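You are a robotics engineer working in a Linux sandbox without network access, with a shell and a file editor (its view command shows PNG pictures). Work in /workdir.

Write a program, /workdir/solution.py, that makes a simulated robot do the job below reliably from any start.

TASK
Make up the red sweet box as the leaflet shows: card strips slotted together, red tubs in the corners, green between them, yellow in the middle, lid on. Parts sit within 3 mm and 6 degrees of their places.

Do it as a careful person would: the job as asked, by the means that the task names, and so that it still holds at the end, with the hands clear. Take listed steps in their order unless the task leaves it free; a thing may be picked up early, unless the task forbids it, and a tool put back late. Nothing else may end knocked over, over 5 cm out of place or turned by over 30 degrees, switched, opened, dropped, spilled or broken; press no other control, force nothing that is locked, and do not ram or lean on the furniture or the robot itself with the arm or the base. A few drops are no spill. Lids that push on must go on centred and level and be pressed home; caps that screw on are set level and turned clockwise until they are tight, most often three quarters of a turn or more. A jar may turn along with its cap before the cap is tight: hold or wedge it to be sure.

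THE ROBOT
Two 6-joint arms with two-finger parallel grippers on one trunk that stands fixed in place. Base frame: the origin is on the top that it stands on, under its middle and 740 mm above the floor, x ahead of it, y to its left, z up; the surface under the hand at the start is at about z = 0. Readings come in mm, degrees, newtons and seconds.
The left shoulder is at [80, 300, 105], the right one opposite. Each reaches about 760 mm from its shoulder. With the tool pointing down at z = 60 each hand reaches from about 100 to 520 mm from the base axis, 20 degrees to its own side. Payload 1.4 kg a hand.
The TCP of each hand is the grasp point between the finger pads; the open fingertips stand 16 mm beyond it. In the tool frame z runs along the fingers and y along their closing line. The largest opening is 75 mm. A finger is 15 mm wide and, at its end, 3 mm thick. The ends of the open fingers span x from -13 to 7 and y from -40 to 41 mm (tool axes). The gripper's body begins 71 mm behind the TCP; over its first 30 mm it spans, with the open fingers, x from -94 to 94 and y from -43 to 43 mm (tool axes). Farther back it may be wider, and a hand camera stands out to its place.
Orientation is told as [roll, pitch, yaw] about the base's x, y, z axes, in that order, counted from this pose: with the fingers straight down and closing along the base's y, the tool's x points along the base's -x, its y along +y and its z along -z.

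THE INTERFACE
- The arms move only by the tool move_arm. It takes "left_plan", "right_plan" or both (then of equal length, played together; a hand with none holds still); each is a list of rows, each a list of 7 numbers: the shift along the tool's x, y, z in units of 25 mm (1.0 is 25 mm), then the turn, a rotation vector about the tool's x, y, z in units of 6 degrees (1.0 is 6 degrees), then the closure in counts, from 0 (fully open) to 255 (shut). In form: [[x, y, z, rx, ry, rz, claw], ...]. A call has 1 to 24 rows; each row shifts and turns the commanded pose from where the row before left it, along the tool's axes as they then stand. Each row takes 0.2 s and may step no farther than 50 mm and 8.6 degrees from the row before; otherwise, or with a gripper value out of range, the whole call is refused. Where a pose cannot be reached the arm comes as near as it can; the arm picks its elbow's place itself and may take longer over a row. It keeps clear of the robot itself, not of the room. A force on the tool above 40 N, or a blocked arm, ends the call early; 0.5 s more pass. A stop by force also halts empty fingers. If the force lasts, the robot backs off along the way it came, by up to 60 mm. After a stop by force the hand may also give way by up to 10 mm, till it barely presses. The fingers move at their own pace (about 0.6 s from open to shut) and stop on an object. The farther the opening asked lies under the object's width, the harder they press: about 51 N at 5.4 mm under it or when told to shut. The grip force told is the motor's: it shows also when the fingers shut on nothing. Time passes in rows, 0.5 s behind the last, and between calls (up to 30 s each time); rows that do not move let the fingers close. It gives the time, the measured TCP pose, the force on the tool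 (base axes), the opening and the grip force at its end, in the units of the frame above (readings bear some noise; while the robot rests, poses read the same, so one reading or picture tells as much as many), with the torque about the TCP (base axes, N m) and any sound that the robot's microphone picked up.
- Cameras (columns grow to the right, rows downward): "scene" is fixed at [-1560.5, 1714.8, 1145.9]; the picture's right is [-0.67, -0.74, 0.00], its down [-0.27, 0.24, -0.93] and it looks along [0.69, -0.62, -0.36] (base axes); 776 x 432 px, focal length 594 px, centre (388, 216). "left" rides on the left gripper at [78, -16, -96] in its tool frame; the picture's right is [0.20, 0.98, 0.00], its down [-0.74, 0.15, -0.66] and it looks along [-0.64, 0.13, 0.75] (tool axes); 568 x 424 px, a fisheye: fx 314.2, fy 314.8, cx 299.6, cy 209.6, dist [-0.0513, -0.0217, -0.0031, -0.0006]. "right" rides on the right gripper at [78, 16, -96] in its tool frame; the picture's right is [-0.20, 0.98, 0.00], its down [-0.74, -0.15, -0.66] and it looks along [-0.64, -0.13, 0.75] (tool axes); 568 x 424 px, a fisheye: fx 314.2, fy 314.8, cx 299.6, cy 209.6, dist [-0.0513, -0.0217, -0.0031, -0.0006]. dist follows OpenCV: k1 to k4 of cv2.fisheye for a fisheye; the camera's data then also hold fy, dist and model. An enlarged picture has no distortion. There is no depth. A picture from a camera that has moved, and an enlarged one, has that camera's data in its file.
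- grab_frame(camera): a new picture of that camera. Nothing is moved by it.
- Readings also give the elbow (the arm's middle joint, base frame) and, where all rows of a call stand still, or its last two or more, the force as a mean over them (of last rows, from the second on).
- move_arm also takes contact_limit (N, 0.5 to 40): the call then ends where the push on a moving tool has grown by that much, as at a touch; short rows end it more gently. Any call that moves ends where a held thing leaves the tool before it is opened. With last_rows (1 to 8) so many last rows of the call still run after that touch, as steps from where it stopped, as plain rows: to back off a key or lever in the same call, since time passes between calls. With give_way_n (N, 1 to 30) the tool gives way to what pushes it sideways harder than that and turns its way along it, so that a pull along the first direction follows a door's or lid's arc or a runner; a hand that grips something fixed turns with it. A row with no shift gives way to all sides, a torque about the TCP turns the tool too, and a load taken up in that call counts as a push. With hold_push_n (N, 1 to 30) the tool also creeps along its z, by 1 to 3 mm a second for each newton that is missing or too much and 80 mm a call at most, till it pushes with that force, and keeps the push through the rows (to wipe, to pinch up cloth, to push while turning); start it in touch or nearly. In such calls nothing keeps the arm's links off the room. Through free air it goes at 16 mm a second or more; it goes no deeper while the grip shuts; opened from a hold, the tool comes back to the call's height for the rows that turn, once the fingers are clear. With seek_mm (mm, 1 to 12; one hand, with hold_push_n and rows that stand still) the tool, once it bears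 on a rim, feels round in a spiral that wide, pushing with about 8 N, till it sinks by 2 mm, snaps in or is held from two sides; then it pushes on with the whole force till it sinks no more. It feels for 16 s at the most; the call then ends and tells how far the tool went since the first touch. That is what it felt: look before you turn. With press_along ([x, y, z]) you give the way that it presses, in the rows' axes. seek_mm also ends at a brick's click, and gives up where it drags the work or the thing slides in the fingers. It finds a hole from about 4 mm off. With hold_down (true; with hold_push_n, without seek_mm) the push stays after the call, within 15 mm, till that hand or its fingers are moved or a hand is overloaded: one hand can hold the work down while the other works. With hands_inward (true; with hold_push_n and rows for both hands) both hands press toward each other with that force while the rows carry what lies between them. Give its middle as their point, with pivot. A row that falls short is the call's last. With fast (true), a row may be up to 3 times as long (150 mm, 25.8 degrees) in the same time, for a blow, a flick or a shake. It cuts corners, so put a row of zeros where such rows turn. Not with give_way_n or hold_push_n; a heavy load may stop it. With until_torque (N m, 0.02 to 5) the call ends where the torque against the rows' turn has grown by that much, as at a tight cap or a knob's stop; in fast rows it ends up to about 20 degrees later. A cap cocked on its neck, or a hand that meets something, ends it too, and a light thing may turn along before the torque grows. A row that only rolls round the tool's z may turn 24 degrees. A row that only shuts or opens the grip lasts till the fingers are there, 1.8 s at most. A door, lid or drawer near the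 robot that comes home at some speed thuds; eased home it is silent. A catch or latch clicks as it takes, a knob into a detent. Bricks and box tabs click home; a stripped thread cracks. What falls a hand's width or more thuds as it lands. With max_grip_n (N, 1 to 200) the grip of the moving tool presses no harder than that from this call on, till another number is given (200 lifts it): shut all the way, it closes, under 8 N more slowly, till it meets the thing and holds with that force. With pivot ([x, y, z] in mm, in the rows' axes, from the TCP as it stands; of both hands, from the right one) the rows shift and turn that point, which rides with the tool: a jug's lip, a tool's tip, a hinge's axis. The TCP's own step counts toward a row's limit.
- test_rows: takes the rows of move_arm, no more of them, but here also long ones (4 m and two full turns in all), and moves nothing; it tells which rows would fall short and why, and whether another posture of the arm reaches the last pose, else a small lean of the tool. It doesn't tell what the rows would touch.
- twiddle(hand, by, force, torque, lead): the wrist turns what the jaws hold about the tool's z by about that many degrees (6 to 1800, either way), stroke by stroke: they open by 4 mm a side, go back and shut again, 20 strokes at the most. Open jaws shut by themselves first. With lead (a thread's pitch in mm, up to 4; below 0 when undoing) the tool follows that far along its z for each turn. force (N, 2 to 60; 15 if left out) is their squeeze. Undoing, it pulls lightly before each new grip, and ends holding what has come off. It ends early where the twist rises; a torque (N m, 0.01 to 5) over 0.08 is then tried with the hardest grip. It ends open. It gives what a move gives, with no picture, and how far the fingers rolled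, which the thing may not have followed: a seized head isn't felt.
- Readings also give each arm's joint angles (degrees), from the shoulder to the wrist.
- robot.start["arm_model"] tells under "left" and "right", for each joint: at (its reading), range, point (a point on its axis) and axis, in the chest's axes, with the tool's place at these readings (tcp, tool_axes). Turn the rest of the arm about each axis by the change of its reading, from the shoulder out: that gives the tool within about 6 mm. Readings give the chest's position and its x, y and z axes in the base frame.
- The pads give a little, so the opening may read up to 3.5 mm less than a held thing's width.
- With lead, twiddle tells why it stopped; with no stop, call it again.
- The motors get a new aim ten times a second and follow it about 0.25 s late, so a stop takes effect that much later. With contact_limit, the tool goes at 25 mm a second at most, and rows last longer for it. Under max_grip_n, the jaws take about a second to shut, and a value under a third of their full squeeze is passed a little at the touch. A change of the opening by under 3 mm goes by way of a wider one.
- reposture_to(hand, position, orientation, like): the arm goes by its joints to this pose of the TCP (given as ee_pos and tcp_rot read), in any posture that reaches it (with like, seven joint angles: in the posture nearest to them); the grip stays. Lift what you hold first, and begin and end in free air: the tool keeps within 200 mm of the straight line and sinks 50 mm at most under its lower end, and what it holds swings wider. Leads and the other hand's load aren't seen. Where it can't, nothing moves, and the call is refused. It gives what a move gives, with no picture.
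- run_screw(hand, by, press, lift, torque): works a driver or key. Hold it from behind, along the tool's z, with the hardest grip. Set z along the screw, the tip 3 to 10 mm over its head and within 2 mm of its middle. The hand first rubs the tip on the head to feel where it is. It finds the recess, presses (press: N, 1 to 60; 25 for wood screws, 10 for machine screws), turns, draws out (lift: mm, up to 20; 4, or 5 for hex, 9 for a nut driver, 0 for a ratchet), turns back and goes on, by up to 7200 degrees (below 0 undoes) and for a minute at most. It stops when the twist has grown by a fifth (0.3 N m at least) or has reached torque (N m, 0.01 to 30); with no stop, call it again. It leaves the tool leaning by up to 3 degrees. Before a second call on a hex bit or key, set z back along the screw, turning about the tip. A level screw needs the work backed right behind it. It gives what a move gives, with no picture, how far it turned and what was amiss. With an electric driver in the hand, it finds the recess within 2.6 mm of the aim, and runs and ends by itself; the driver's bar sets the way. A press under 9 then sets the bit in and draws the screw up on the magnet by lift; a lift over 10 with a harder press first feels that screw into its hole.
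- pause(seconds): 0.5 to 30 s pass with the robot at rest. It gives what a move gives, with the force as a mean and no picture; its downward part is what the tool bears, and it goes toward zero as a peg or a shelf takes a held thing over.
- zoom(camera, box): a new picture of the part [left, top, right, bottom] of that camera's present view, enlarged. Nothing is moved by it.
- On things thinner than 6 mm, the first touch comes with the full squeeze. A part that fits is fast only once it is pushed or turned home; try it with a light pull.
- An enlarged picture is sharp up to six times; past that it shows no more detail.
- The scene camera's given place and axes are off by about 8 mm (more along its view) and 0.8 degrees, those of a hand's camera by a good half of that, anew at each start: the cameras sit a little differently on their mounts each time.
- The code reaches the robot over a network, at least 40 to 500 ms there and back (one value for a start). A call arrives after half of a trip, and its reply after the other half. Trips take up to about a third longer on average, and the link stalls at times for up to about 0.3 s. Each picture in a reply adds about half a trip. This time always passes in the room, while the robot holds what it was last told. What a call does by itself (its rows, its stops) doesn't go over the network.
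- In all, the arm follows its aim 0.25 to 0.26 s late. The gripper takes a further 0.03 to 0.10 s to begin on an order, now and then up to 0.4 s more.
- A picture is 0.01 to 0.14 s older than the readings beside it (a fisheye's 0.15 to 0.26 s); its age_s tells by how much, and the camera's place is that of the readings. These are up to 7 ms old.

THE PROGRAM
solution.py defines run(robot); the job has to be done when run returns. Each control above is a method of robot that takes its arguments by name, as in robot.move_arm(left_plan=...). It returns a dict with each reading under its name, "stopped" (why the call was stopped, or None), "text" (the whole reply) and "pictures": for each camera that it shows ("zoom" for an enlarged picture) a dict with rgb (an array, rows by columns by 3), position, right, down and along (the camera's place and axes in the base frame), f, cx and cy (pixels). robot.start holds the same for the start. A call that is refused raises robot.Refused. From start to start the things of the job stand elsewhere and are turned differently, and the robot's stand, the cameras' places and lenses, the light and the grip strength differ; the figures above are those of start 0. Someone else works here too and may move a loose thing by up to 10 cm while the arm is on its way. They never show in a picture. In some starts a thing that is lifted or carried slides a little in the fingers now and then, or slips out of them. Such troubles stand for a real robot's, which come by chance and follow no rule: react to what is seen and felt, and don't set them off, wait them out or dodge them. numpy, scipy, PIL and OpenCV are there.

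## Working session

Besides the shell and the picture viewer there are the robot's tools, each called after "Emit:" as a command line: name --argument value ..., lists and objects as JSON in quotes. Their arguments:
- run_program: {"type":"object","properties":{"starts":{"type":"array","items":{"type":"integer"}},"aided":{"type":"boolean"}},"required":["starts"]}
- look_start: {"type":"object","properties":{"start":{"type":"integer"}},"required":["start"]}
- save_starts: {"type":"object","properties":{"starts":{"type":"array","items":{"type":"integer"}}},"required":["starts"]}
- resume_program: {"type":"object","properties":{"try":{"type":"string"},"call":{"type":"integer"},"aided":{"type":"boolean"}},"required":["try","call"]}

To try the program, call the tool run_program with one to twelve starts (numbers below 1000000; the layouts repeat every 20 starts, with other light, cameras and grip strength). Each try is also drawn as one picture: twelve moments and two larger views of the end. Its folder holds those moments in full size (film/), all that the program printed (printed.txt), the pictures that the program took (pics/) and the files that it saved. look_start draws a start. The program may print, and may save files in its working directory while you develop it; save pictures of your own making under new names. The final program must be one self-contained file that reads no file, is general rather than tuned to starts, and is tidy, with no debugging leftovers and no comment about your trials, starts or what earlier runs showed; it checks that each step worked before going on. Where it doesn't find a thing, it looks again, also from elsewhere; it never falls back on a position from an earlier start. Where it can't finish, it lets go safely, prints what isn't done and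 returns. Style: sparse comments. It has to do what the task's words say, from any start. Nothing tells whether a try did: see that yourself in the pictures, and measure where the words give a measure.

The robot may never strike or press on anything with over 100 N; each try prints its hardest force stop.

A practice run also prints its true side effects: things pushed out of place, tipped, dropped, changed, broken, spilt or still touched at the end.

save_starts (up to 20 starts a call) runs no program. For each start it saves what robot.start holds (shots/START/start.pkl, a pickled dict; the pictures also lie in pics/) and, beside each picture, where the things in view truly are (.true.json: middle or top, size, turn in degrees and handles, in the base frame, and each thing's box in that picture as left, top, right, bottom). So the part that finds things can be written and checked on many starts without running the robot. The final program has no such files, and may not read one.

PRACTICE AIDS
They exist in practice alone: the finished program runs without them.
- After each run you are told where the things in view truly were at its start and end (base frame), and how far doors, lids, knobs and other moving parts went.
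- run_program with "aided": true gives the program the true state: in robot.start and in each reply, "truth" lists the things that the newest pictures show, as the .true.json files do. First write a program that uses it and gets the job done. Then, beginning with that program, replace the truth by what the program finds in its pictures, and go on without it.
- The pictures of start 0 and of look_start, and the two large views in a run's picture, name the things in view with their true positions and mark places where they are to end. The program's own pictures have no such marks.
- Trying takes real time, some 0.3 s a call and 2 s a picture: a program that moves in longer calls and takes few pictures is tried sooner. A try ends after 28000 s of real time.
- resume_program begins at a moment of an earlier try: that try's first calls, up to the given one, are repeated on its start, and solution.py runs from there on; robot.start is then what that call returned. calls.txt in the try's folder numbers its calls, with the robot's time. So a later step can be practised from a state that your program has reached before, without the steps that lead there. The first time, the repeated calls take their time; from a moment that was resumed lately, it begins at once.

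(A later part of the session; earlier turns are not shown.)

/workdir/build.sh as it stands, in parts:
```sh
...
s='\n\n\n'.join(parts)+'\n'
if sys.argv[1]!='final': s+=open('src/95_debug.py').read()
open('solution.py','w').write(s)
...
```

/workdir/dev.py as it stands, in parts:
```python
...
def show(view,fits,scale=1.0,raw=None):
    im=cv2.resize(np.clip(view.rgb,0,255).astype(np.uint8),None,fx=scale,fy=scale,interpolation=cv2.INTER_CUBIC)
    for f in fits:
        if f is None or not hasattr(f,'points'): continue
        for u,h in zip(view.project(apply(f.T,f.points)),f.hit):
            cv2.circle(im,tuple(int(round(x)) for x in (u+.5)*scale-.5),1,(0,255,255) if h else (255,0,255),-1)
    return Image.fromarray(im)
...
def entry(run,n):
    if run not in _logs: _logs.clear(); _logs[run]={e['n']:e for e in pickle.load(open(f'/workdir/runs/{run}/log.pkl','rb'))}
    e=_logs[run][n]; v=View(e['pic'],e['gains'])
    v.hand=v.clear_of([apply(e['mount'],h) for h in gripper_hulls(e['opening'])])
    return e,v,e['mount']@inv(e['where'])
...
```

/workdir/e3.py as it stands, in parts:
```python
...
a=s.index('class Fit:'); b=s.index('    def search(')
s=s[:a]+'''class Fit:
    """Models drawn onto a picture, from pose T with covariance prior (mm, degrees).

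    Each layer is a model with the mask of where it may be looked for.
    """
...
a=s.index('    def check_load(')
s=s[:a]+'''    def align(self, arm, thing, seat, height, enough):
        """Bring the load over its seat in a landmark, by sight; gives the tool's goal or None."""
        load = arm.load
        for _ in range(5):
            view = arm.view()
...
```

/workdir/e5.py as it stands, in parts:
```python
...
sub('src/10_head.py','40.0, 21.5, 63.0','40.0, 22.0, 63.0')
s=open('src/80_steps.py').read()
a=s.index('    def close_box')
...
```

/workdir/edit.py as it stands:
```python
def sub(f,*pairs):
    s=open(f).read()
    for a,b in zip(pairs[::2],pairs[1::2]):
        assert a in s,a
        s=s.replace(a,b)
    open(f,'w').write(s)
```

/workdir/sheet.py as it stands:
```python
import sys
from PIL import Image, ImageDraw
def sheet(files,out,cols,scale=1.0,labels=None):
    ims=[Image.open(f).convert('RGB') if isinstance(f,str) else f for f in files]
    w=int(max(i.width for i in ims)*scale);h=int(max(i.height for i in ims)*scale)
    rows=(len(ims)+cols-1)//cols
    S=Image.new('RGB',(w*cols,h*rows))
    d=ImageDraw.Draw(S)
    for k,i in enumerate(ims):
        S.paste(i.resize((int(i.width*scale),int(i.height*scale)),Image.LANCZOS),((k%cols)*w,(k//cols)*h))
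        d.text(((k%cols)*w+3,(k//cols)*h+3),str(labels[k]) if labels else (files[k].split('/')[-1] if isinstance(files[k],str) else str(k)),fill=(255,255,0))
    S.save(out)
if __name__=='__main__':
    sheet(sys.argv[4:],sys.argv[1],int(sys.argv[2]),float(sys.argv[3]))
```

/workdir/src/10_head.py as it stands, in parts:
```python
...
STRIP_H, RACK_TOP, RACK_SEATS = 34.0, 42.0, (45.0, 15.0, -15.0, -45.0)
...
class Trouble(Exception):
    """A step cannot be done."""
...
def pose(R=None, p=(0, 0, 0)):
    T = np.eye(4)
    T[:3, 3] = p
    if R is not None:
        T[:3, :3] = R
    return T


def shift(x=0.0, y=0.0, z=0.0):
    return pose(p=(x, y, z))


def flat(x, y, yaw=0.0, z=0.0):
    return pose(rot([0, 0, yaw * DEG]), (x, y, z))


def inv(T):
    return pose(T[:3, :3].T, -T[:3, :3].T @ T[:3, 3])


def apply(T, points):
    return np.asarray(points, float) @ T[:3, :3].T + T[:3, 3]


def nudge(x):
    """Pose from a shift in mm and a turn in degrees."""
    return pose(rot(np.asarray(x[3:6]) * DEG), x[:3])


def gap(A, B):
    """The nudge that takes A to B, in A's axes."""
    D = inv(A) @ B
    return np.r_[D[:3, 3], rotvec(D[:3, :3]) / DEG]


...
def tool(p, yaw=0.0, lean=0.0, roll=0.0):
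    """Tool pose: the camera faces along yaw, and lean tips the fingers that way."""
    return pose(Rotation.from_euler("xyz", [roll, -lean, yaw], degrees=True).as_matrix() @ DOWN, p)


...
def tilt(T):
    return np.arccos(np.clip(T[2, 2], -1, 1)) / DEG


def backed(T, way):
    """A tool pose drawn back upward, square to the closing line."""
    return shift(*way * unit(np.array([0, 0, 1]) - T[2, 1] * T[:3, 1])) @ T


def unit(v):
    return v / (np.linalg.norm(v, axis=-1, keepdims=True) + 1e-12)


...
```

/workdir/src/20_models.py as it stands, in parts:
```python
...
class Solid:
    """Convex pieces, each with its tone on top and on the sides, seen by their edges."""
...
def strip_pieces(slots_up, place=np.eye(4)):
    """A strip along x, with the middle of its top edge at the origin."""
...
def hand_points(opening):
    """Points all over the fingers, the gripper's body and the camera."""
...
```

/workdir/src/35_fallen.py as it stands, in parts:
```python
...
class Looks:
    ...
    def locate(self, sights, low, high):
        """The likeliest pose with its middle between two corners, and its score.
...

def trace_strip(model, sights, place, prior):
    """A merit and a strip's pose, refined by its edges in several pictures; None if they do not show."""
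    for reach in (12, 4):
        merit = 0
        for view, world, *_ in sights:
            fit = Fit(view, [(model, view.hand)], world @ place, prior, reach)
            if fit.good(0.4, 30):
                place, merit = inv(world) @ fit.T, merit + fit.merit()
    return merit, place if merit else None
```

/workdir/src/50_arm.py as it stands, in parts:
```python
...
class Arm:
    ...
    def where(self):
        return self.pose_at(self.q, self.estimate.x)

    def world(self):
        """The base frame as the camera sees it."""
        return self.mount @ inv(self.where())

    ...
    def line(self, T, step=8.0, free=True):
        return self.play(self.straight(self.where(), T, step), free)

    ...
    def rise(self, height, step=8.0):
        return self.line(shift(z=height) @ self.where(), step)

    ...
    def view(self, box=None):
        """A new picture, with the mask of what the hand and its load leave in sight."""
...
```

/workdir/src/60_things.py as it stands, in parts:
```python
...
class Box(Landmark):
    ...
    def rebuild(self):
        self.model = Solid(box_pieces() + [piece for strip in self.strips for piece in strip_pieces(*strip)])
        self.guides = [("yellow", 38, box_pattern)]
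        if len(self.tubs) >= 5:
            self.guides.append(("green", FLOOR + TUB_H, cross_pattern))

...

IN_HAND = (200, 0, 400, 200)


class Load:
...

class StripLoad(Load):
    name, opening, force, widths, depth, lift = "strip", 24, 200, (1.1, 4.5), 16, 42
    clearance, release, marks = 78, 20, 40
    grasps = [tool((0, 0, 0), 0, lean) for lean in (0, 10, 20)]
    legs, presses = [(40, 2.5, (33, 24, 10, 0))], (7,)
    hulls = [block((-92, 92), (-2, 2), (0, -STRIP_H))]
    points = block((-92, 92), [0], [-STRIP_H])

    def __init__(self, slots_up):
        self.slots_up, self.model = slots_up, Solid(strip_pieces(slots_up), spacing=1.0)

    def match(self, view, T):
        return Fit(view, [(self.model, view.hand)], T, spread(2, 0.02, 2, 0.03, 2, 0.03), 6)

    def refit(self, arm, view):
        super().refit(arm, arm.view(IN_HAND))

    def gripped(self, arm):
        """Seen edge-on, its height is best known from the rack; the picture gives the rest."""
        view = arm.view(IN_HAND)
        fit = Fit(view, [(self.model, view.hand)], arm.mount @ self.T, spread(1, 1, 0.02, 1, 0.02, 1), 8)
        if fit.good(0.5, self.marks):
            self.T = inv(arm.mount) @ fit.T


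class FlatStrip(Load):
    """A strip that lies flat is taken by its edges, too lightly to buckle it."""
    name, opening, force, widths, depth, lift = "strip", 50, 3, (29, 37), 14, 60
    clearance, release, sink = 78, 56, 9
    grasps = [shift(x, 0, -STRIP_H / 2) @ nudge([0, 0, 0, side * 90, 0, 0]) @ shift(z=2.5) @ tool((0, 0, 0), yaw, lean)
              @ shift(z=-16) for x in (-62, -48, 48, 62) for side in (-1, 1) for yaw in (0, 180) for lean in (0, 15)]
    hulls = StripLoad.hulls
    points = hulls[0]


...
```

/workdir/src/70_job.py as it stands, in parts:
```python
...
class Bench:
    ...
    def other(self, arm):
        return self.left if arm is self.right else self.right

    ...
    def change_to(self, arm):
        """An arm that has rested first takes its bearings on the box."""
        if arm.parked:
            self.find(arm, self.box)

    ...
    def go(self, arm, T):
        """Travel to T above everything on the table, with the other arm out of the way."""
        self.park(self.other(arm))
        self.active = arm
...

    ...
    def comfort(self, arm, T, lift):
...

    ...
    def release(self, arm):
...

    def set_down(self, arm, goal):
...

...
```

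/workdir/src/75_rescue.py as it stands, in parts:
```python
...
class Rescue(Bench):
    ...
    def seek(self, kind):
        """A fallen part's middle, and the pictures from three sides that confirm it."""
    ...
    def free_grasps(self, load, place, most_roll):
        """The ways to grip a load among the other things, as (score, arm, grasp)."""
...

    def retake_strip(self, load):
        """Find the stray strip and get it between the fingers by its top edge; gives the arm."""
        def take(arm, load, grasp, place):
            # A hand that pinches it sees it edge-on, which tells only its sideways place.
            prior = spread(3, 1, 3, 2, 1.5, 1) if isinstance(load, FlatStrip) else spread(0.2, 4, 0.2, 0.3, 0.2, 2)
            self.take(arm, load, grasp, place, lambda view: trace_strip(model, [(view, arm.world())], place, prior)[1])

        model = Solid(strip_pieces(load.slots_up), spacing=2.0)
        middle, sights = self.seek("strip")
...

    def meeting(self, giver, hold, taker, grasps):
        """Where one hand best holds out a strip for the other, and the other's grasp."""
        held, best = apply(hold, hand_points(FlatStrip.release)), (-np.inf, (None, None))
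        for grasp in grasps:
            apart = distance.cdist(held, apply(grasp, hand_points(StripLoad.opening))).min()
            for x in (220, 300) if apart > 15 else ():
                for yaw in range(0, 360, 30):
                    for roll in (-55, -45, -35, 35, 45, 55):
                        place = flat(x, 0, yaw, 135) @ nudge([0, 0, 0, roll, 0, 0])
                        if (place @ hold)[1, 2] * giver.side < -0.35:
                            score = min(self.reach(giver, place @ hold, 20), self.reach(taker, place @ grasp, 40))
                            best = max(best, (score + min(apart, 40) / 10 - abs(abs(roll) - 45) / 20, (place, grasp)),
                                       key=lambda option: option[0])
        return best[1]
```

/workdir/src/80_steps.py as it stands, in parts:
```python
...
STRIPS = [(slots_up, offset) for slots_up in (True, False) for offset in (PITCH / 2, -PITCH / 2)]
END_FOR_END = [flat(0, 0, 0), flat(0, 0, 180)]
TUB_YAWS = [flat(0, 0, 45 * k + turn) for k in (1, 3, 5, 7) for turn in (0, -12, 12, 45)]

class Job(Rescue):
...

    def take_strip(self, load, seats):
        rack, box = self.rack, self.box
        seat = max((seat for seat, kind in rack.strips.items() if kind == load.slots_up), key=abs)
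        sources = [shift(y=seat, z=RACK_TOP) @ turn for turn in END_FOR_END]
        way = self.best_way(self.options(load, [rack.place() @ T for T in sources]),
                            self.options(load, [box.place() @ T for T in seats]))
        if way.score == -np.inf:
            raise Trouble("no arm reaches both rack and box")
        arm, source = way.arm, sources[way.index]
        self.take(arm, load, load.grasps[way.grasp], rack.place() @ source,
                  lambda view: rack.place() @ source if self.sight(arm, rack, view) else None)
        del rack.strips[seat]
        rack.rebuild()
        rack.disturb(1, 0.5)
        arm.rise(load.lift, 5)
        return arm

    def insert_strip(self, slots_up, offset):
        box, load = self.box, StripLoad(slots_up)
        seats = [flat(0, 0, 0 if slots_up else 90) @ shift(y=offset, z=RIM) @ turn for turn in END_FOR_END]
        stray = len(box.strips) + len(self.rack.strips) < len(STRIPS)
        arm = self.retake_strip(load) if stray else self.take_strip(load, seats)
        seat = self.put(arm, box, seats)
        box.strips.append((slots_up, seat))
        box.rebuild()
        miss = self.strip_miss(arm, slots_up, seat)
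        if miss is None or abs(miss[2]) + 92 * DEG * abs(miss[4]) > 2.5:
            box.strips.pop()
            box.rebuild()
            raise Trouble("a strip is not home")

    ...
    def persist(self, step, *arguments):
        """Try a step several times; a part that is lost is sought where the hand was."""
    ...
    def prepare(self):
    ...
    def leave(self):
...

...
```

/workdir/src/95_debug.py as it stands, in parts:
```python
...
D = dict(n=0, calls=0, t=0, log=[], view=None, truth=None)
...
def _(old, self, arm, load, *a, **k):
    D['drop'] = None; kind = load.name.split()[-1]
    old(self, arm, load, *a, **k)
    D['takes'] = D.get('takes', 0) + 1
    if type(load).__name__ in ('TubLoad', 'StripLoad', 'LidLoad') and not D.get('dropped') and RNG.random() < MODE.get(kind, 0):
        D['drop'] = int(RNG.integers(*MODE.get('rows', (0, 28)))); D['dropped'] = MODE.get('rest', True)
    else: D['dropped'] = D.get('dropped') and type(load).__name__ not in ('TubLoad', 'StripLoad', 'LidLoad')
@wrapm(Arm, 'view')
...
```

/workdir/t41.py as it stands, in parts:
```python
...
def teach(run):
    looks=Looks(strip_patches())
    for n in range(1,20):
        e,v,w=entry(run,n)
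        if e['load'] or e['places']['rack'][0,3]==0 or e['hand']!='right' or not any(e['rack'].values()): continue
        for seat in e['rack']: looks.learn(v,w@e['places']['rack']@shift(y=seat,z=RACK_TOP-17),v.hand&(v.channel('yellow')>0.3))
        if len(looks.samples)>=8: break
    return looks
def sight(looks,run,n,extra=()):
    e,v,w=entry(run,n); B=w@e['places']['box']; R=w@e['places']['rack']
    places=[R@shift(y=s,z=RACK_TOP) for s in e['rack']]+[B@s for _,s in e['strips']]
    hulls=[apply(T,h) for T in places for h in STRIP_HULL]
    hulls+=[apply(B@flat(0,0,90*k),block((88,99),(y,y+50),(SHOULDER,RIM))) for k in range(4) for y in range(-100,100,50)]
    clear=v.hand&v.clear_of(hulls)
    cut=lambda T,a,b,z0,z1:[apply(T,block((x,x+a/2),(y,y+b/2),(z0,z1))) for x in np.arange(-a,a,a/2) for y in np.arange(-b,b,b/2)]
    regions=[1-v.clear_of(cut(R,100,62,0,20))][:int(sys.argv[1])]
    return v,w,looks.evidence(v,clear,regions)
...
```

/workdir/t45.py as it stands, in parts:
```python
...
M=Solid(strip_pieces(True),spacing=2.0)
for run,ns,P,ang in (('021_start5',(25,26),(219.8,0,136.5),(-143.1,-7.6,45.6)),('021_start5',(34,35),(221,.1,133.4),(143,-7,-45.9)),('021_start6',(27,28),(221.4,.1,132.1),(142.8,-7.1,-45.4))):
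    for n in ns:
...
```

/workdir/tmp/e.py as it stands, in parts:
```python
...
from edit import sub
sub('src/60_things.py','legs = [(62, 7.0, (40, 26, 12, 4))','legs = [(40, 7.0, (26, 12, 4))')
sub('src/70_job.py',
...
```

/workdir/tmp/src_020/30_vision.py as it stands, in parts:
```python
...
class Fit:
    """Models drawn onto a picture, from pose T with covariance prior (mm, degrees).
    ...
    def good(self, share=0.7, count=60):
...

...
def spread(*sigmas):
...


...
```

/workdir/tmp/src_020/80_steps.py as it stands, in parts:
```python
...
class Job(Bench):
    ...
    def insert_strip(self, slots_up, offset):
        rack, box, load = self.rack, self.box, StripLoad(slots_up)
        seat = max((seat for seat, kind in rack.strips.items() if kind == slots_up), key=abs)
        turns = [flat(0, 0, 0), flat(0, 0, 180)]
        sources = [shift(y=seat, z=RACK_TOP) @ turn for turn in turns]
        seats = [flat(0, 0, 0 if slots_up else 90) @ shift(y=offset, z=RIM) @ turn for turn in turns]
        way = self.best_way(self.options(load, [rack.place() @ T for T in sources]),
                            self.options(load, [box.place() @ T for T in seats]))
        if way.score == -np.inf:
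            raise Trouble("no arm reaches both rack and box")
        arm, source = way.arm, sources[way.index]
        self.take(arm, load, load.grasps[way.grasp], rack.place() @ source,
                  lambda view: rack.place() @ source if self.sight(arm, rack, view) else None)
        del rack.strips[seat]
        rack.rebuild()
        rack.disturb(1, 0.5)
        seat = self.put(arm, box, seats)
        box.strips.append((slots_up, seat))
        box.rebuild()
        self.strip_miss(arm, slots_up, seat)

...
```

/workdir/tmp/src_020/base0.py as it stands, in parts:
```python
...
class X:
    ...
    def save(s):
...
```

Emit:
run_program --starts '[5,4]' --aided true

```text
start 5: the program ran to its end; ended at 352 s after 202 calls; force stops 0; side effects: none; picture: runs/022_start5/film.png
truly, at the start (base frame, mm): red sweet box middle [262.0, -104.0, 20.0], turned -90.0 degrees; slotted card strip middle [255.0, -265.0, 25.0], turned -9.0 degrees; slotted card strip middle [250.0, -295.0, 25.0], turned -9.0 degrees; slotted card strip middle [246.0, -324.0, 25.0], turned -9.0 degrees; slotted card strip middle [241.0, -354.0, 25.0], turned -9.0 degrees; pistachio tub middle [178.0, 253.0, 35.0], turned -110.0 degrees; red date tub middle [192.0, 85.0, 35.0], turned -66.0 degrees; kumquat tub middle [261.0, 260.0, 35.0], turned -69.0 degrees; pistachio tub middle [269.0, 176.0, 35.0], turned -72.0 degrees; red date tub middle [276.0, 93.0, 35.0], turned -75.0 degrees; pistachio tub middle [345.0, 267.0, 35.0], turned -78.0 degrees; pistachio tub middle [352.0, 184.0, 35.0], turned -81.0 degrees; red date tub middle [359.0, 100.0, 35.0], turned -84.0 degrees; sweet box lid middle [280.0, -510.0, 36.0], turned -90.0 degrees; strip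 rack middle [248.0, -309.0, 10.0], turned -99.0 degrees; white tub tray middle [269.0, 176.0, 7.0], turned -85.0 degrees
truly, at the end (base frame, mm): red sweet box middle [262.0, -104.0, 20.0], turned -90.0 degrees; slotted card strip middle [263.0, -73.0, 23.0], turned 0.0 degrees; slotted card strip middle [268.0, -228.0, 13.0], turned -4.0 degrees; slotted card strip middle [246.0, -324.0, 25.0], turned -9.0 degrees; slotted card strip middle [241.0, -354.0, 25.0], turned -9.0 degrees; pistachio tub middle [178.0, 253.0, 35.0], turned -110.0 degrees; red date tub middle [192.0, 85.0, 35.0], turned -66.0 degrees; kumquat tub middle [261.0, 260.0, 35.0], turned -69.0 degrees; pistachio tub middle [269.0, 176.0, 35.0], turned -72.0 degrees; red date tub middle [276.0, 93.0, 35.0], turned -75.0 degrees; pistachio tub middle [345.0, 267.0, 35.0], turned -78.0 degrees; pistachio tub middle [352.0, 184.0, 35.0], turned -81.0 degrees; red date tub middle [359.0, 100.0, 35.0], turned -84.0 degrees; sweet box lid middle [280.0, -510.0, 36.0], turned -90.0 degrees; strip rack middle [248.0, -309.0, 10.0], turned -99.0 degrees; white tub tray middle [269.0, 176.0, 7.0], turned -85.0 degrees
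[ 58 p18 ] STOP EMULATED: the held thing left the tool []
[ 58 p18 ] TROUBLE the strip has slipped from the fingers
[137 p35 ] STOP EMULATED: the held thing left the tool []
[137 p35 ] TROUBLE the strip has slipped from the fingers
[150 p39 ] TROUBLE the fallen strip cannot be gripped
[163 p43 ] TROUBLE the fallen strip cannot be gripped
[176 p47 ] TROUBLE the fallen strip cannot be gripped
[189 p51 ] TROUBLE the fallen strip cannot be gripped
[202 p55 ] TROUBLE the fallen strip cannot be gripped
[202 p55 ] END <run_path>.Trouble: the fallen strip cannot be gripped

start 4: the program ran to its end; ended at 537 s after 327 calls; force stops 0; side effects: none; picture: runs/022_start4/film.png
truly, at the start (base frame, mm): red sweet box middle [347.0, 2.0, 20.0], turned -94.0 degrees; slotted card strip middle [370.0, -150.0, 25.0], turned 0.0 degrees; slotted card strip middle [370.0, -180.0, 25.0], turned 0.0 degrees; slotted card strip middle [370.0, -210.0, 25.0], turned 0.0 degrees; slotted card strip middle [370.0, -240.0, 25.0], turned 0.0 degrees; pistachio tub middle [291.0, 364.0, 35.0], turned -115.0 degrees; red date tub middle [291.0, 280.0, 35.0], turned -68.0 degrees; red date tub middle [291.0, 196.0, 35.0], turned -71.0 degrees; kumquat tub middle [375.0, 364.0, 35.0], turned -74.0 degrees; pistachio tub middle [375.0, 280.0, 35.0], turned -77.0 degrees; red date tub middle [375.0, 196.0, 35.0], turned -80.0 degrees; pistachio tub middle [463.0, 379.0, 35.0], turned 30.0 degrees; pistachio tub middle [459.0, 280.0, 35.0], turned -86.0 degrees; red date tub middle [459.0, 196.0, 35.0], turned -89.0 degrees; sweet box lid middle [378.0, -410.0, 36.0], turned -108.0 degrees; white tub tray middle [375.0, 280.0, 7.0], turned -90.0 degrees
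truly, at the end (base frame, mm): red sweet box middle [347.0, 2.0, 20.0], turned -94.0 degrees; slotted card strip middle [349.0, 34.0, 23.0], turned 176.0 degrees; slotted card strip middle [344.0, -29.0, 23.0], turned -4.0 degrees; slotted card strip middle [370.0, -210.0, 25.0], turned 0.0 degrees; slotted card strip middle [369.0, -240.0, 25.0], turned 0.0 degrees; pistachio tub middle [291.0, 364.0, 35.0], turned -115.0 degrees; red date tub middle [291.0, 280.0, 35.0], turned -68.0 degrees; red date tub middle [291.0, 196.0, 35.0], turned -71.0 degrees; kumquat tub middle [375.0, 364.0, 35.0], turned -74.0 degrees; pistachio tub middle [375.0, 280.0, 35.0], turned -77.0 degrees; red date tub middle [375.0, 196.0, 35.0], turned -80.0 degrees; pistachio tub middle [463.0, 379.0, 35.0], turned 30.0 degrees; red date tub middle [459.0, 196.0, 35.0], turned -89.0 degrees; sweet box lid middle [378.0, -410.0, 36.0], turned -108.0 degrees; strip rack middle [370.0, -195.0, 10.0], turned -90.0 degrees; white tub tray middle [375.0, 280.0, 7.0], turned -90.0 degrees
[ 77 p24 ] STOP EMULATED: the held thing left the tool []
[ 77 p24 ] TROUBLE the strip has slipped from the fingers
[118 p33 ] TROUBLE the strip does not go into its place
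[252 p61 ] STOP EMULATED: the held thing left the tool []
[252 p61 ] TROUBLE the strip has slipped from the fingers
[265 p65 ] TROUBLE the fallen strip cannot be gripped
[278 p69 ] TROUBLE the fallen strip cannot be gripped
[291 p73 ] TROUBLE the fallen strip cannot be gripped
[314 p80 ] TROUBLE the strip is not where it was
[327 p84 ] TROUBLE the fallen strip cannot be gripped
[327 p84 ] END <run_path>.Trouble: the fallen strip cannot be gripped
```

```bash
cd /workdir && awk '/slipped/{f=1} f' runs/022_start5/trace.txt | cut -c1-170 | grep -v "settle\|LOCATE" | head -44; echo; awk '/slipped/{f=1} f' runs/022_start4/trace.txt | cut -c1-170 | grep -v "settle\|LOCATE\|push" | head -62
```

```text
[ 58 p18 ] TROUBLE the strip has slipped from the fingers
[ 71 p22 ] FOUND strip [ 278.5 -136.9   26.4] tilt 92 truth [([277.0, -143.0, 26.0], -5.0, 89)]
[ 71 p22 ] GRASPS StripLoad 0 []
[ 71 p22 ] GRASPS FlatStrip 20 16.3
[ 71 p22 ] TAKE strip right at [ 280.6 -120.4   26.2] tool [-3.8 10.9 -1.8]
[ 74 p22 ] grip 50 -> 50.0 0.0 moved [-0.3  0.   0.1  0.  -0.1  0. ]
[ 80 p24 ] push z 47.6 miss [-0.7 -0.2 -0.2] [-0.  -0.1  0.1] F [1.  0.7 2.8] lag [-0.3  0.9  0.  -0.2 -0.6 -0.4]
[ 82 p24 ] grip 0 -> 33.7 7.1 moved [ 0.   0.1 -0.   0.   0.   0. ]
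[ 88 p24 ] TAKE strip left at [219.1  -1.  135. ] tool [-142.9   -7.4   45.7]
[ 91 p24 ] grip 24 -> 23.7 0.1 moved [ 0.  -0.1  0.   0.  -0.  -0. ]
[ 96 p26 ] grip 0 -> 2.1 58.4 moved [-0.6 -0.1  1.1 -0.3 -0.2  0.1]
[ 97 p27 ] gripped 0.53/104 [ 2.3  0.3  0.  -0.  -0.  -0.2] [-2.8  0.3 -0.3]
[ 97 p27 ] RELEASE strip tool [29.9  0.4 44.8] load in box [-43.7  98.2 135.   15.5 -58.6]
[ 98 p27 ] grip 56 -> 55.7 0.1 moved [-0.8  0.2 -0.2  0.  -0.1 -0.1]
[106 p29 ] load strip 0.97/178 [-7.8  0.1 -1.3  0.1 -1.7 -0. ] SLID
[106 p29 ] sight l box 0.89/416  [266.  -99.1   1. ] change [ 4.1  0.4  0.7 -0.  -0.3  0.5]
[110 p31 ] load strip 0.95/172 [ 0.1  0.   0.1  0.1 -0.5 -0. ] 
[110 p31 ] sight l box 0.90/423  [265.6 -99.2   1. ] change [-0.8 -0.6  0.8 -0.1 -0.  -0.1]
[113 p31 ] push z 74.2 miss [-1.2 -0.6  0. ] [-0.1  0.3  0.2] F [-0.5  1.5  0.7] lag [ 0.1  0.7  0.3 -0.3  0.4 -0. ]
[114 p31 ] push z 65.2 miss [-0.2  0.4  2. ] [-0.1  0.1  0. ] F [-0.3 -0.5  1.4] lag [-0.3  0.8  0.4 -0.5 -0.6  0. ]
[115 p31 ] push z 51.2 miss [-0.6  0.6  1.6] [-0.3  0.1  0. ] F [ 1.  -0.4  1.6] lag [-0.   1.   0.2 -0.3  0.   0. ]
[116 p31 ] push z 41.2 miss [-0.4  0.7  2.6] [-0.1  0.   0. ] F [-0.7  2.7  3. ] lag [-0.   1.   0.4 -0.7 -0.   0. ]
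[117 p31 ] push z 34.2 miss [-0.4  0.3  9.3] [-0.2  0.   0. ] F [-0.1 -0.6  7. ] lag [-0.   1.5  1.3 -2.   0.   0. ]
[118 p31 ] RELEASE strip tool [-178.9  -12.5    0.5] load in box [-0.6 31.5 43.5 -0.1  0.3]
[119 p31 ] grip 20 -> 20.2 0.0 moved [-0.1 -0.   0.1  0.   0.   0. ]
[123 p32 ] sight l box 0.83/503  [266.4 -99.3   1.2] change [ 1.3 -0.   0.5 -0.1  0.2  0.2]
[123 p32 ] CHECK strip 0.97/78 [-0.1 -0.   0.4  0.  -0.   0. ]
[123 p32 ] TAKE strip right at [ 255.3 -289.6   42. ] tool [-7.6 -0.   0. ]
[129 p32 ] grip 24 -> 23.7 0.0 moved [ 0.3 -0.1  0.7  0.  -0.  -0. ]
[130 p33 ] sight r rack 0.99/173  [ 253.5 -304.5   -7.5] change [ 0.2 -0.1 -0.2 -0.  -0.   0.1]
[133 p34 ] sight r rack 0.92/143  [ 253.4 -304.4   -7.5] change [-0.3  0.1 -0.2 -0.   0.1 -0. ]
[134 p34 ] grip 0 -> 2.1 58.1 moved [-0.  -0.  -0.  -0.   0.   0.2]
[135 p35 ] gripped 0.84/152 [ 0.5  0.2  0.   0.1 -0.   0.2] [-0.9  0.2  0.1]
[137 p35 ] STOP EMULATED: the held thing left the tool []
[137 p35 ] TROUBLE the strip has slipped from the fingers
[150 p39 ] FOUND strip [ 273.  -222.2   12.9] tilt 114 truth [([268.0, -228.0, 13.0], -4.0, 54)]
[150 p39 ] GRASPS StripLoad 0 []
[150 p39 ] GRASPS FlatStrip 0 []
[150 p39 ] TROUBLE the fallen strip cannot be gripped
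[163 p43 ] FOUND strip [ 271.6 -223.2   12.2] tilt 57 truth [([268.0, -228.0, 13.0], -4.0, 54)]
[163 p43 ] GRASPS StripLoad 0 []
[163 p43 ] GRASPS FlatStrip 0 []
[163 p43 ] TROUBLE the fallen strip cannot be gripped
[176 p47 ] FOUND strip [ 271.1 -222.9   15.6] tilt 123 truth [([268.0, -228.0, 13.0], -4.0, 54)]

[ 77 p24 ] TROUBLE the strip has slipped from the fingers
[ 90 p28 ] FOUND strip [378.7 -61.1  28.5] tilt 93 truth [([373.0, -59.0, 28.0], -2.0, 90)]
[ 90 p28 ] GRASPS StripLoad 0 []
[ 90 p28 ] GRASPS FlatStrip 14 16.3
[ 90 p28 ] TAKE strip right at [380.6 -43.7  28.9] tool [-2.7 11.8 -2.3]
[ 93 p28 ] grip 50 -> 49.7 0.0 moved [-0.3  0.6  1.5 -0.1 -0.1 -0. ]
[100 p30 ] grip 0 -> 33.7 7.3 moved [ 0.1 -1.5 -0.2  0.1  0.1 -0. ]
[106 p30 ] TAKE strip left at [220.3  -0.8 132.5] tool [-142.7   -6.7   45.7]
[109 p30 ] grip 24 -> 23.9 0.1 moved [-0.9 -1.3  2.   0.5 -0.1  0.1]
[114 p32 ] grip 0 -> 2.1 58.1 moved [-0.9  0.8  0.6 -0.  -0.2  0.4]
[115 p33 ] gripped 0.41/68 [0. 0. 0. 0. 0. 0.] [-0.6  0.  -1.1]
[115 p33 ] RELEASE strip tool [30.5 -0.4 44.2] load in box [-133.   -11.1  132.5  -44.   -13.3]
[116 p33 ] grip 56 -> 55.9 0.0 moved [ 0.7  0.4  0.2  0.  -0.  -0.3]
[118 p33 ] TROUBLE the strip does not go into its place
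[127 p33 ] RELEASE strip tool [-142.7   -7.    46.4] load in box [-133.5  -13.9   63.5  -44.7  -13.7]
[128 p33 ] grip 20 -> 20.2 0.1 moved [-0.4 -0.4  0.8  0.2 -0.3  0.1]
[144 p37 ] FOUND strip [224.6 -10.7  32.9] tilt 75 truth [([217.0, -11.0, 29.0], 36.0, 103)]
[144 p37 ] GRASPS StripLoad 0 []
[144 p37 ] GRASPS FlatStrip 22 15.3
[144 p37 ] TAKE strip left at [215.9   2.5  26.6] tool [-143.5  -15.9   14.2]
[147 p37 ] grip 50 -> 50.1 0.0 moved [-0.4 -0.7  1.6  0.   0.  -0.1]
[156 p40 ] grip 0 -> 33.7 6.8 moved [-0.1  0.  -0.   0.  -0.  -0. ]
[163 p40 ] TAKE strip right at [220.3  -0.1 135.4] tool [142.9  -7.1 -45.6]
[166 p40 ] grip 24 -> 23.8 0.1 moved [-0.6  1.2  1.7 -0.5 -0.3  0. ]
[172 p42 ] grip 0 -> 2.1 57.9 moved [-0.8  0.2  0.8 -0.1 -0.3 -0.1]
[173 p43 ] gripped 0.58/104 [ 0.6 -0.5  0.   0.1 -0.   0.1] [0.5 0.5 0.7]
[173 p43 ] RELEASE strip tool [-30.1  -0.  -45. ] load in box [-133.1  -10.3  135.4   44.4  -10.2]
[174 p43 ] grip 56 -> 55.7 0.0 moved [ 0.   1.2  0.2  0.   0.1 -0.2]
[182 p45 ] load strip 0.73/148 [-4.5  0.   0.9  0.1  2.2  0. ] SLID
[182 p45 ] sight r box 0.95/433  [354.3   0.8  -4.3] change [ 1.9 -0.7 -0.4  0.3  0.1 -0.3]
[189 p47 ] load strip 0.89/160 [ 8.8 -0.  -1.2  0.1 -1.   0. ] SLID
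[189 p47 ] sight r box 0.92/388  [354.7   0.8  -4.1] change [-0.6  0.5  0.5  0.1 -0.   0.2]
[194 p49 ] load strip 0.96/171 [0.  0.  0.1 0.1 0.3 0. ] 
[194 p49 ] sight r box 0.93/386  [355.1   1.2  -3.9] change [ 0.7 -0.6  0.1 -0.  -0.  -0.2]
[202 p49 ] RELEASE strip tool [176.1 -11.2   0.3] load in box [-0.2 31.3 43.7 -0.   0. ]
[203 p49 ] grip 20 -> 20.2 0.0 moved [ 0.7 -1.  -0.   0.3  0.1  0.1]
[207 p50 ] sight r box 0.92/542  [355.3   0.2  -4.3] change [ 1.  -0.6 -0.3  0.2 -0.  -0.4]
[207 p50 ] CHECK strip 1.00/55 [ 0.1  0.   0.3  0.  -0.  -0. ]
[207 p50 ] TAKE strip right at [ 377.9 -184.7   42. ] tool [-0.3 -0.   0. ]
[210 p50 ] grip 24 -> 24.1 0.1 moved [-0.1  0.1 -0.  -0.   0.   0.1]
[211 p51 ] sight r rack 1.00/160  [ 378.1 -199.8   -0.7] change [ 0.4 -0.4  0.3  0.2 -0.1 -0.5]
[214 p52 ] sight r rack 0.99/151  [ 377.9 -200.1   -0.7] change [-0.1 -0.5 -0.2 -0.1  0.   0.1]
[215 p52 ] grip 0 -> 2.1 57.6 moved [ 0.3  0.2  0.4  0.1  0.1 -0.1]
[216 p53 ] gripped 0.88/151 [ 0.7  0.   0.  -0.2 -0.  -0.4] [-0.5  0.   1.7]
[221 p55 ] load strip 0.85/150 [ 0.1  0.  -0.   0.1 -0.5 -0.1] 
[221 p55 ] sight r box 0.92/430  [355.3   0.8  -4.3] change [-0.9  0.7  0.3 -0.1  0.   0. ]
[225 p57 ] load strip 0.94/166 [-0.1  0.  -0.2  0.1  0.8 -0. ] 
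[225 p57 ] sight r box 0.90/421  [355.3   0.8  -4.3] change [-0.3  0.  -0.2 -0.1  0.   0. ]
[236 p57 ] RELEASE strip tool [-3.9  0.9  0.5] load in box [ -0.4 -31.4  39.9   0.3  -0.3]
[237 p57 ] grip 20 -> 20.2 0.1 moved [ 0.2 -0.3  0.8  0.1  0.   0. ]
[241 p58 ] sight r box 0.92/610  [354.    1.3  -4. ] change [-1.6  1.  -0.2  0.1 -0.1  0.3]
[241 p58 ] CHECK strip 1.00/80 [-0.3 -0.   0.5  0.  -0.1  0. ]
[241 p58 ] TAKE strip right at [ 378.  -245.5   42. ] tool [-0.7 -0.   0. ]
[244 p58 ] grip 24 -> 24.1 0.1 moved [-0.1 -0.3 -0.1 -0.1 -0.   0.1]
[245 p59 ] sight r rack 0.97/170  [ 378.5 -200.8   -0.9] change [ 0.1 -0.9  0.1  0.1 -0.  -0.3]
[248 p60 ] sight r rack 0.88/145  [ 378.6 -200.9   -0.9] change [ 0.2 -0.2 -0.2 -0.1  0.1  0. ]
[249 p60 ] grip 0 -> 2.2 57.9 moved [ 0.8 -0.   2.  -0.1 -0.  -0. ]
[250 p61 ] gripped 0.78/132 [ 0.6 -0.5  0.   0.4  0.  -0.2] [-0.1 -0.5  1.5]
[252 p61 ] STOP EMULATED: the held thing left the tool []
[252 p61 ] TROUBLE the strip has slipped from the fingers
[265 p65 ] FOUND strip [ 376.9 -243.8   25.4] tilt 175 truth [([369.0, -240.0, 25.0], 0.0, 180)]
[265 p65 ] GRASPS StripLoad 0 []
```

```bash
cd /workdir && cat > t46.py <<'P'
from dev import *
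tiles=[]
for run,ns,up,mid,yaw,roll in (('022_start4',(63,64,65),False,(376.9,-243.8,25.4),0,0),('022_start5',(37,38,39),True,(273,-222.2,12.9),-3,54),('022_start5',(37,38,39),True,(273,-222.2,12.9),-3,-54)):
    M=Solid(strip_pieces(up),spacing=2.0); S=[entry(run,n)[1:] for n in ns]; middle=flat(*mid[:2],yaw,mid[2])@nudge([0,0,0,roll,0,0])
    tr=[(flip,*trace_strip(M,S,middle@nudge([x,0,0,flip,0,0])@shift(z=17),spread(5,3,3,5,1.5,1.5))) for x in (-18,-6,6,18) for flip in (0,180)]
    print(run,[(f,round(m),P is not None and round(tilt(P))) for f,m,P in tr]); P=max(tr,key=lambda t:t[1])[2]; print(P[:3,3],P[:3,2])
    if roll>=0: tiles+=[np.array(show(v,[Fit(v,[(M,v.hand)],w@P,spread(*[.01]*6),2)]))[:300,70:500] for v,w in S]
Image.fromarray(np.vstack([np.hstack(tiles[i:i+3]) for i in (0,3)])).save('tmp/a.jpg',quality=90)
P
python3 t46.py
```

```text
022_start4 [(0, 36, 3), (180, 25, 179), (0, 35, 4), (180, 350, 178), (0, 34, 2), (180, 294, 179), (0, 34, 2), (180, 290, 179)]
[ 370.37 -244.83    9.21] [-0.03  0.   -1.  ]
022_start5 [(0, 44, 91), (180, 669, 53), (0, 47, 91), (180, 669, 53), (0, 47, 90), (180, 669, 53), (0, 47, 90), (180, 669, 53)]
[ 272.75 -209.58   23.19] [0.06 0.8  0.6 ]
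022_start5 [(0, 229, 52), (180, 382, 127), (0, 669, 53), (180, 382, 127), (0, 669, 53), (180, 382, 127), (0, 181, 53), (180, 383, 127)]
[ 272.75 -209.58   23.19] [0.06 0.8  0.6 ]
```

View /workdir/tmp/a.jpg

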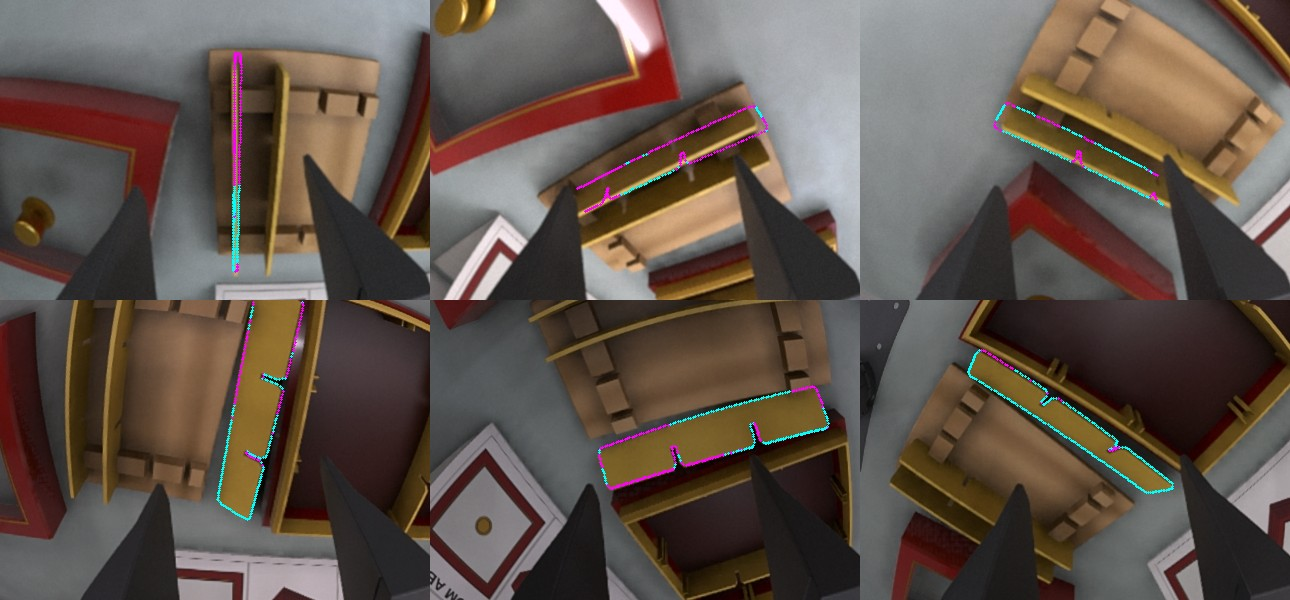

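```bash
cd /workdir && python3 - <<'P'
from edit import sub
s=open('src/35_fallen.py').read()
s=s[:s.index('def trace_strip')]+'''def trace_strip(model, sights, place, prior):
    """A merit and a strip's pose, refined by its edges in several pictures; None if they do not show."""
    for reach in (10, 6, 3):
        total, pull, merit = np.linalg.inv(prior), np.zeros(6), 0
        for view, world, *_ in sights:
            fit = Fit(view, [(model, view.hand)], world @ place, prior, reach)
            if fit.good(0.4, 30):
                weight = fit.share ** 2 * np.linalg.inv(np.linalg.inv(fit.info + 1e-3 * np.eye(6)) + prior / 25)
                total, pull, merit = total + weight, pull + weight @ gap(world @ place, fit.T), merit + fit.merit()
        place = place @ nudge(np.linalg.solve(total, pull))
    return merit, place if merit else None
'''
open('src/35_fallen.py','w').write(s)
P
cat > t47.py <<'P'
exec(open('t41.py').read().split('tiles=[]')[0].replace('int(sys.argv[1])','0'))
cases+=[('022_start4',63,0,(369,-240,25,0,180)),('022_start4',67,0,(369,-240,25,0,180)),('022_start4',71,0,(369,-240,25,0,180)),('022_start5',37,0,(268,-228,13,-4,54)),('021_start5',28,0,(276,-111,26,-4,89))]
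MODEL=Solid(strip_pieces(True),spacing=2.0); L={}
try: C=pickle.load(open('tmp/t47.pkl','rb'))
except Exception: C={}
for run,n,spot,tr in cases:
    if (run,n) not in C:
        if run not in L: L[run]=teach(run)
        looks=L[run]; S=[sight(looks,run,k) for k in (n,n+1,n+2)]
        C[run,n]=looks.locate(S,np.r_[np.array(tr[:2])-40,0],np.r_[np.array(tr[:2])+40,70])[0]; pickle.dump(C,open('tmp/t47.pkl','wb'))
    T=C[run,n]; S=[entry(run,k)[1:] for k in (n,n+1,n+2)]; up=tr[4]<120
    MODEL=Solid(strip_pieces(up),spacing=2.0); out=''
    for pr in eval(sys.argv[1]):
        b=sorted([(*trace_strip(MODEL,S,T@nudge([x,0,0,f,0,0])@shift(z=17),spread(*pr)),f) for x in (-18,-6,6,18) for f in (0,180)],key=lambda b:-b[0]); P=b[0][1]
        out+=f" | {(apply(P,[0,0,-17])-tr[:3]).round()} {tilt(P):.0f} {b[0][0]:.0f}/{max(m for m,_,f in b if f!=b[0][2]):.0f}"
    print(run[4:],n,tr[4],out)
P
python3 t47.py "[(5,3,3,5,1.5,1.5),(5,1.5,1.5,3,1,1)]"
```

```text
start18 23 0  | [ 3. -8.  0.] 1 348/255 | [ 3. -8.  1.] 1 345/254
start18 35 180  | [-1. -9.  1.] 0 509/394 | [-1. -9.  1.] 0 519/392
start5 24 0  | [6. 6. 0.] 1 576/502 | [6. 6. 0.] 1 520/397
start5 30 83  | [4. 5. 0.] 82 715/430 | [4. 5. 0.] 83 715/432
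start6 17 91  | [4. 3. 1.] 92 658/335 | [4. 3. 1.] 92 656/334
start6 31 80  | [4. 2. 1.] 80 576/284 | [4. 2. 1.] 80 576/283
start4 16 90  | [ 6. -2.  2.] 90 417/334 | [ 6. -2.  2.] 90 480/322
start4 28 90  | [ 6. -3.  1.] 89 519/265 | [ 6. -3.  1.] 89 519/264
start13 22 0  | [-3.  4.  3.] 7 410/345 | [-4.  4.  1.] 6 372/349
start13 34 165  | [0. 1. 0.] 15 477/403 | [0. 1. 0.] 15 484/403Traceback (most recent call last):
  File "/workdir/t47.py", line 9, in <module>
    looks=L[run]; S=[sight(looks,run,k) for k in (n,n+1,n+2)]
                     ~~~~~^^^^^^^^^^^^^
  File "<string>", line 20, in sight
  File "/workdir/src/35_fallen.py", line 72, in evidence
    codes, (learnt, weights) = colour_codes(view), map(np.array, zip(*self.samples))
           ^^^^^^^^^^^^^^^^^
ValueError: not enough values to unpack (expected 2, got 0)
```

```bash
cd /workdir && sed -i 's/for n in range(1,20):/for n in range(1,34):/' t41.py && python3 t47.py "[(5,3,3,5,1.5,1.5),(5,1.5,1.5,3,1,1)]" | tail -5
```

```text
start4 63 180  | [ 7. -6.  1.] 0 494/445 | [ 7. -6.  1.] 0 490/412
start4 67 180  | [ 7. -6.  1.] 0 456/352 | [ 7. -6.  1.] 0 392/375
start4 71 180  | [ 7. -5.  1.] 0 297/281 | [ 7. -5.  0.] 0 287/275
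start5 37 54  | [4. 5. 0.] 54 669/380 | [4. 5. 0.] 53 672/382
start5 28 89  | [2. 5. 1.] 91 473/264 | [2. 5. 1.] 91 474/261
```

```bash
cd /workdir && python3 - <<'P'
from edit import sub
s=open('src/75_rescue.py').read()
a=s.index('    def retake_strip(')
s=s[:a]+'''    def find_strip(self, model):
        """The stray strip's pose; it has more likely kept its top edge up."""
        middle, sights = self.seek("strip")
        guesses = [middle @ nudge([x, 0, 0, flip, 0, 0]) @ shift(z=STRIP_H / 2) for x in (-18, -6, 6, 18) for flip in (0, 180)]
        traces = [trace_strip(model, sights, guess, spread(5, 3, 3, 5, 1.5, 1.5)) for guess in guesses]
        merit, place = max(traces, key=lambda trace: trace[0] and trace[0] * (4 + trace[1][2, 2]))
        if not merit:
            raise Trouble("the missing strip is not to be seen")
        return place

    def retake_strip(self, slots_up, seats):
        """Get the stray strip between the fingers, by the middle of its top edge; gives the arm."""
        def take(arm, load, grasp, place):
            # A hand that pinches it sees it edge-on, which tells only its sideways place.
            prior = spread(3, 1, 3, 2, 1.5, 1) if load is lying else spread(0.2, 4, 0.2, 0.3, 0.2, 2)
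            self.take(arm, load, grasp, place, lambda view: trace_strip(model, [(view, arm.world())], place, prior)[1])

        def seatable(arm, grasp):
            held = inv(squared(inv(grasp)))
            return abs(grasp[0, 3]) < 1 and max(self.comfort(arm, self.box.place() @ seat @ held, 40) for seat in seats) > 6

        load, lying, model = StrayStrip(slots_up), FlatStrip(), Solid(strip_pieces(slots_up), spacing=2.0)
        place = self.find_strip(model)
        pinches = self.free_grasps(load, place, 45) if tilt(place) < 70 else []
        pinches.sort(key=lambda way: way[0] + 5 * seatable(*way[1:]) - 8 * abs(way[2][2, 1]))
        if pinches:
            _, arm, grasp = pinches[-1]
            self.change_to(arm)
            take(arm, load, grasp, place)
            arm.rise(load.lift, 5)
            if seatable(arm, grasp):
                return arm
            empty = max(set(RACK_SEATS) - set(self.rack.strips), key=abs)
            goals = [self.rack.place() @ shift(y=empty, z=RACK_TOP) @ turn @ inv(load.T) for turn in END_FOR_END]
            self.set_down(arm, max(goals, key=lambda goal: self.comfort(arm, goal, 40)))
            raise Trouble("the strip needs a better grip")
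        # It lies flat: one hand lifts it by its edges and passes it to the other.
        for _, giver, hold in self.free_grasps(lying, place, 45):
            taker = self.other(giver)
            grasps = [grasp for grasp in load.grasps if abs(grasp[2, 1]) < 0.1 and seatable(taker, grasp)]
            meeting, grasp = self.meeting(giver, hold, taker, grasps)
            if meeting is not None:
                self.change_to(giver)
                take(giver, lying, hold, place)
                giver.rise(lying.lift, 5)
                self.go(giver, meeting @ inv(lying.T))
                meeting = giver.where() @ lying.T
                self.go(taker, backed(meeting @ grasp, 90))
                take(taker, load, grasp, meeting)
                load.origin = None
                self.release(giver)
                giver.line(shift(y=80 * giver.side) @ giver.where())
                return taker
        raise Trouble("the fallen strip cannot be gripped")

'''+s[s.index('    def meeting('):]
open('src/75_rescue.py','w').write(s)
sub('src/75_rescue.py','hand_points(StripLoad.opening)','hand_points(StrayStrip.opening)')
sub('src/60_things.py','class FlatStrip(Load):','''class StrayStrip(StripLoad):
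    """A strip that may lean, or be hemmed in at its middle."""
    opening = 30
    grasps = [nudge([x, 0, 0, roll, 0, 0]) @ shift(0, -roll / 8, abs(roll) / 10) @ tool((0, 0, 0), yaw, lean)
              for x in (0, -50, 50, -80, 80) for roll in (0, -25, 25, -50, 50) for yaw in (0, 180) for lean in (-10, 0, 10, 20)]


class FlatStrip(Load):''',
'''class StripLoad(Load):''','''def squared(T):
    """A strip's pose in the tool frame once the pads have turned it parallel to themselves."""
    along, normal = unit(T[:3, 0] * [1, 0, 1]), np.array([0, np.sign(T[1, 1]), 0])
    return pose(np.c_[along, normal, np.cross(along, normal)], T[:3, 3] * [1, 0, 1])


class StripLoad(Load):''',
'''        view = arm.view(IN_HAND)
        fit = Fit(view, [(self.model, view.hand)], arm.mount @ self.T, spread(1, 1''','''        view, self.T = arm.view(IN_HAND), squared(self.T)
        fit = Fit(view, [(self.model, view.hand)], arm.mount @ self.T, spread(1, 1''',
'        self.slots_up, self.model = slots_up, Solid(','        self.model = Solid(',
'IN_HAND = (200, 0, 400, 200)\n','IN_HAND = (200, 0, 400, 200)\nEND_FOR_END = [flat(0, 0, 0), flat(0, 0, 180)]\n')
sub('src/80_steps.py','END_FOR_END = [flat(0, 0, 0), flat(0, 0, 180)]\n','',
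'''    def take_strip(self, load, seats):
        rack, box = self.rack, self.box
''','''    def take_strip(self, slots_up, seats):
        rack, box, load = self.rack, self.box, StripLoad(slots_up)
''','kind == load.slots_up','kind == slots_up','box, load = self.box, StripLoad(slots_up)\n        seats','box = self.box\n        seats',
'self.retake_strip(load) if stray else self.take_strip(load, seats)','self.retake_strip(slots_up, seats) if stray else self.take_strip(slots_up, seats)')
sub('src/95_debug.py',"D['dropped'] = D.get('dropped') and type(load).__name__ not in ('TubLoad', 'StripLoad', 'LidLoad')","D['dropped'] = D.get('dropped') and type(load).__name__ not in ('TubLoad', 'StripLoad', 'LidLoad') and kind == 'tub'")
P
cat > x_strips.py <<'P'
j = Job(D['robot']); j.prepare()
for s in STRIPS: j.persist(j.insert_strip, *s)
j.leave()
P
echo '{"strip":1,"rest":true,"script":"x_strips.py","seed":2,"rows":[8,22],"quiet":1}' > mode.json; ./build.sh
```

```text
2159 lines
```

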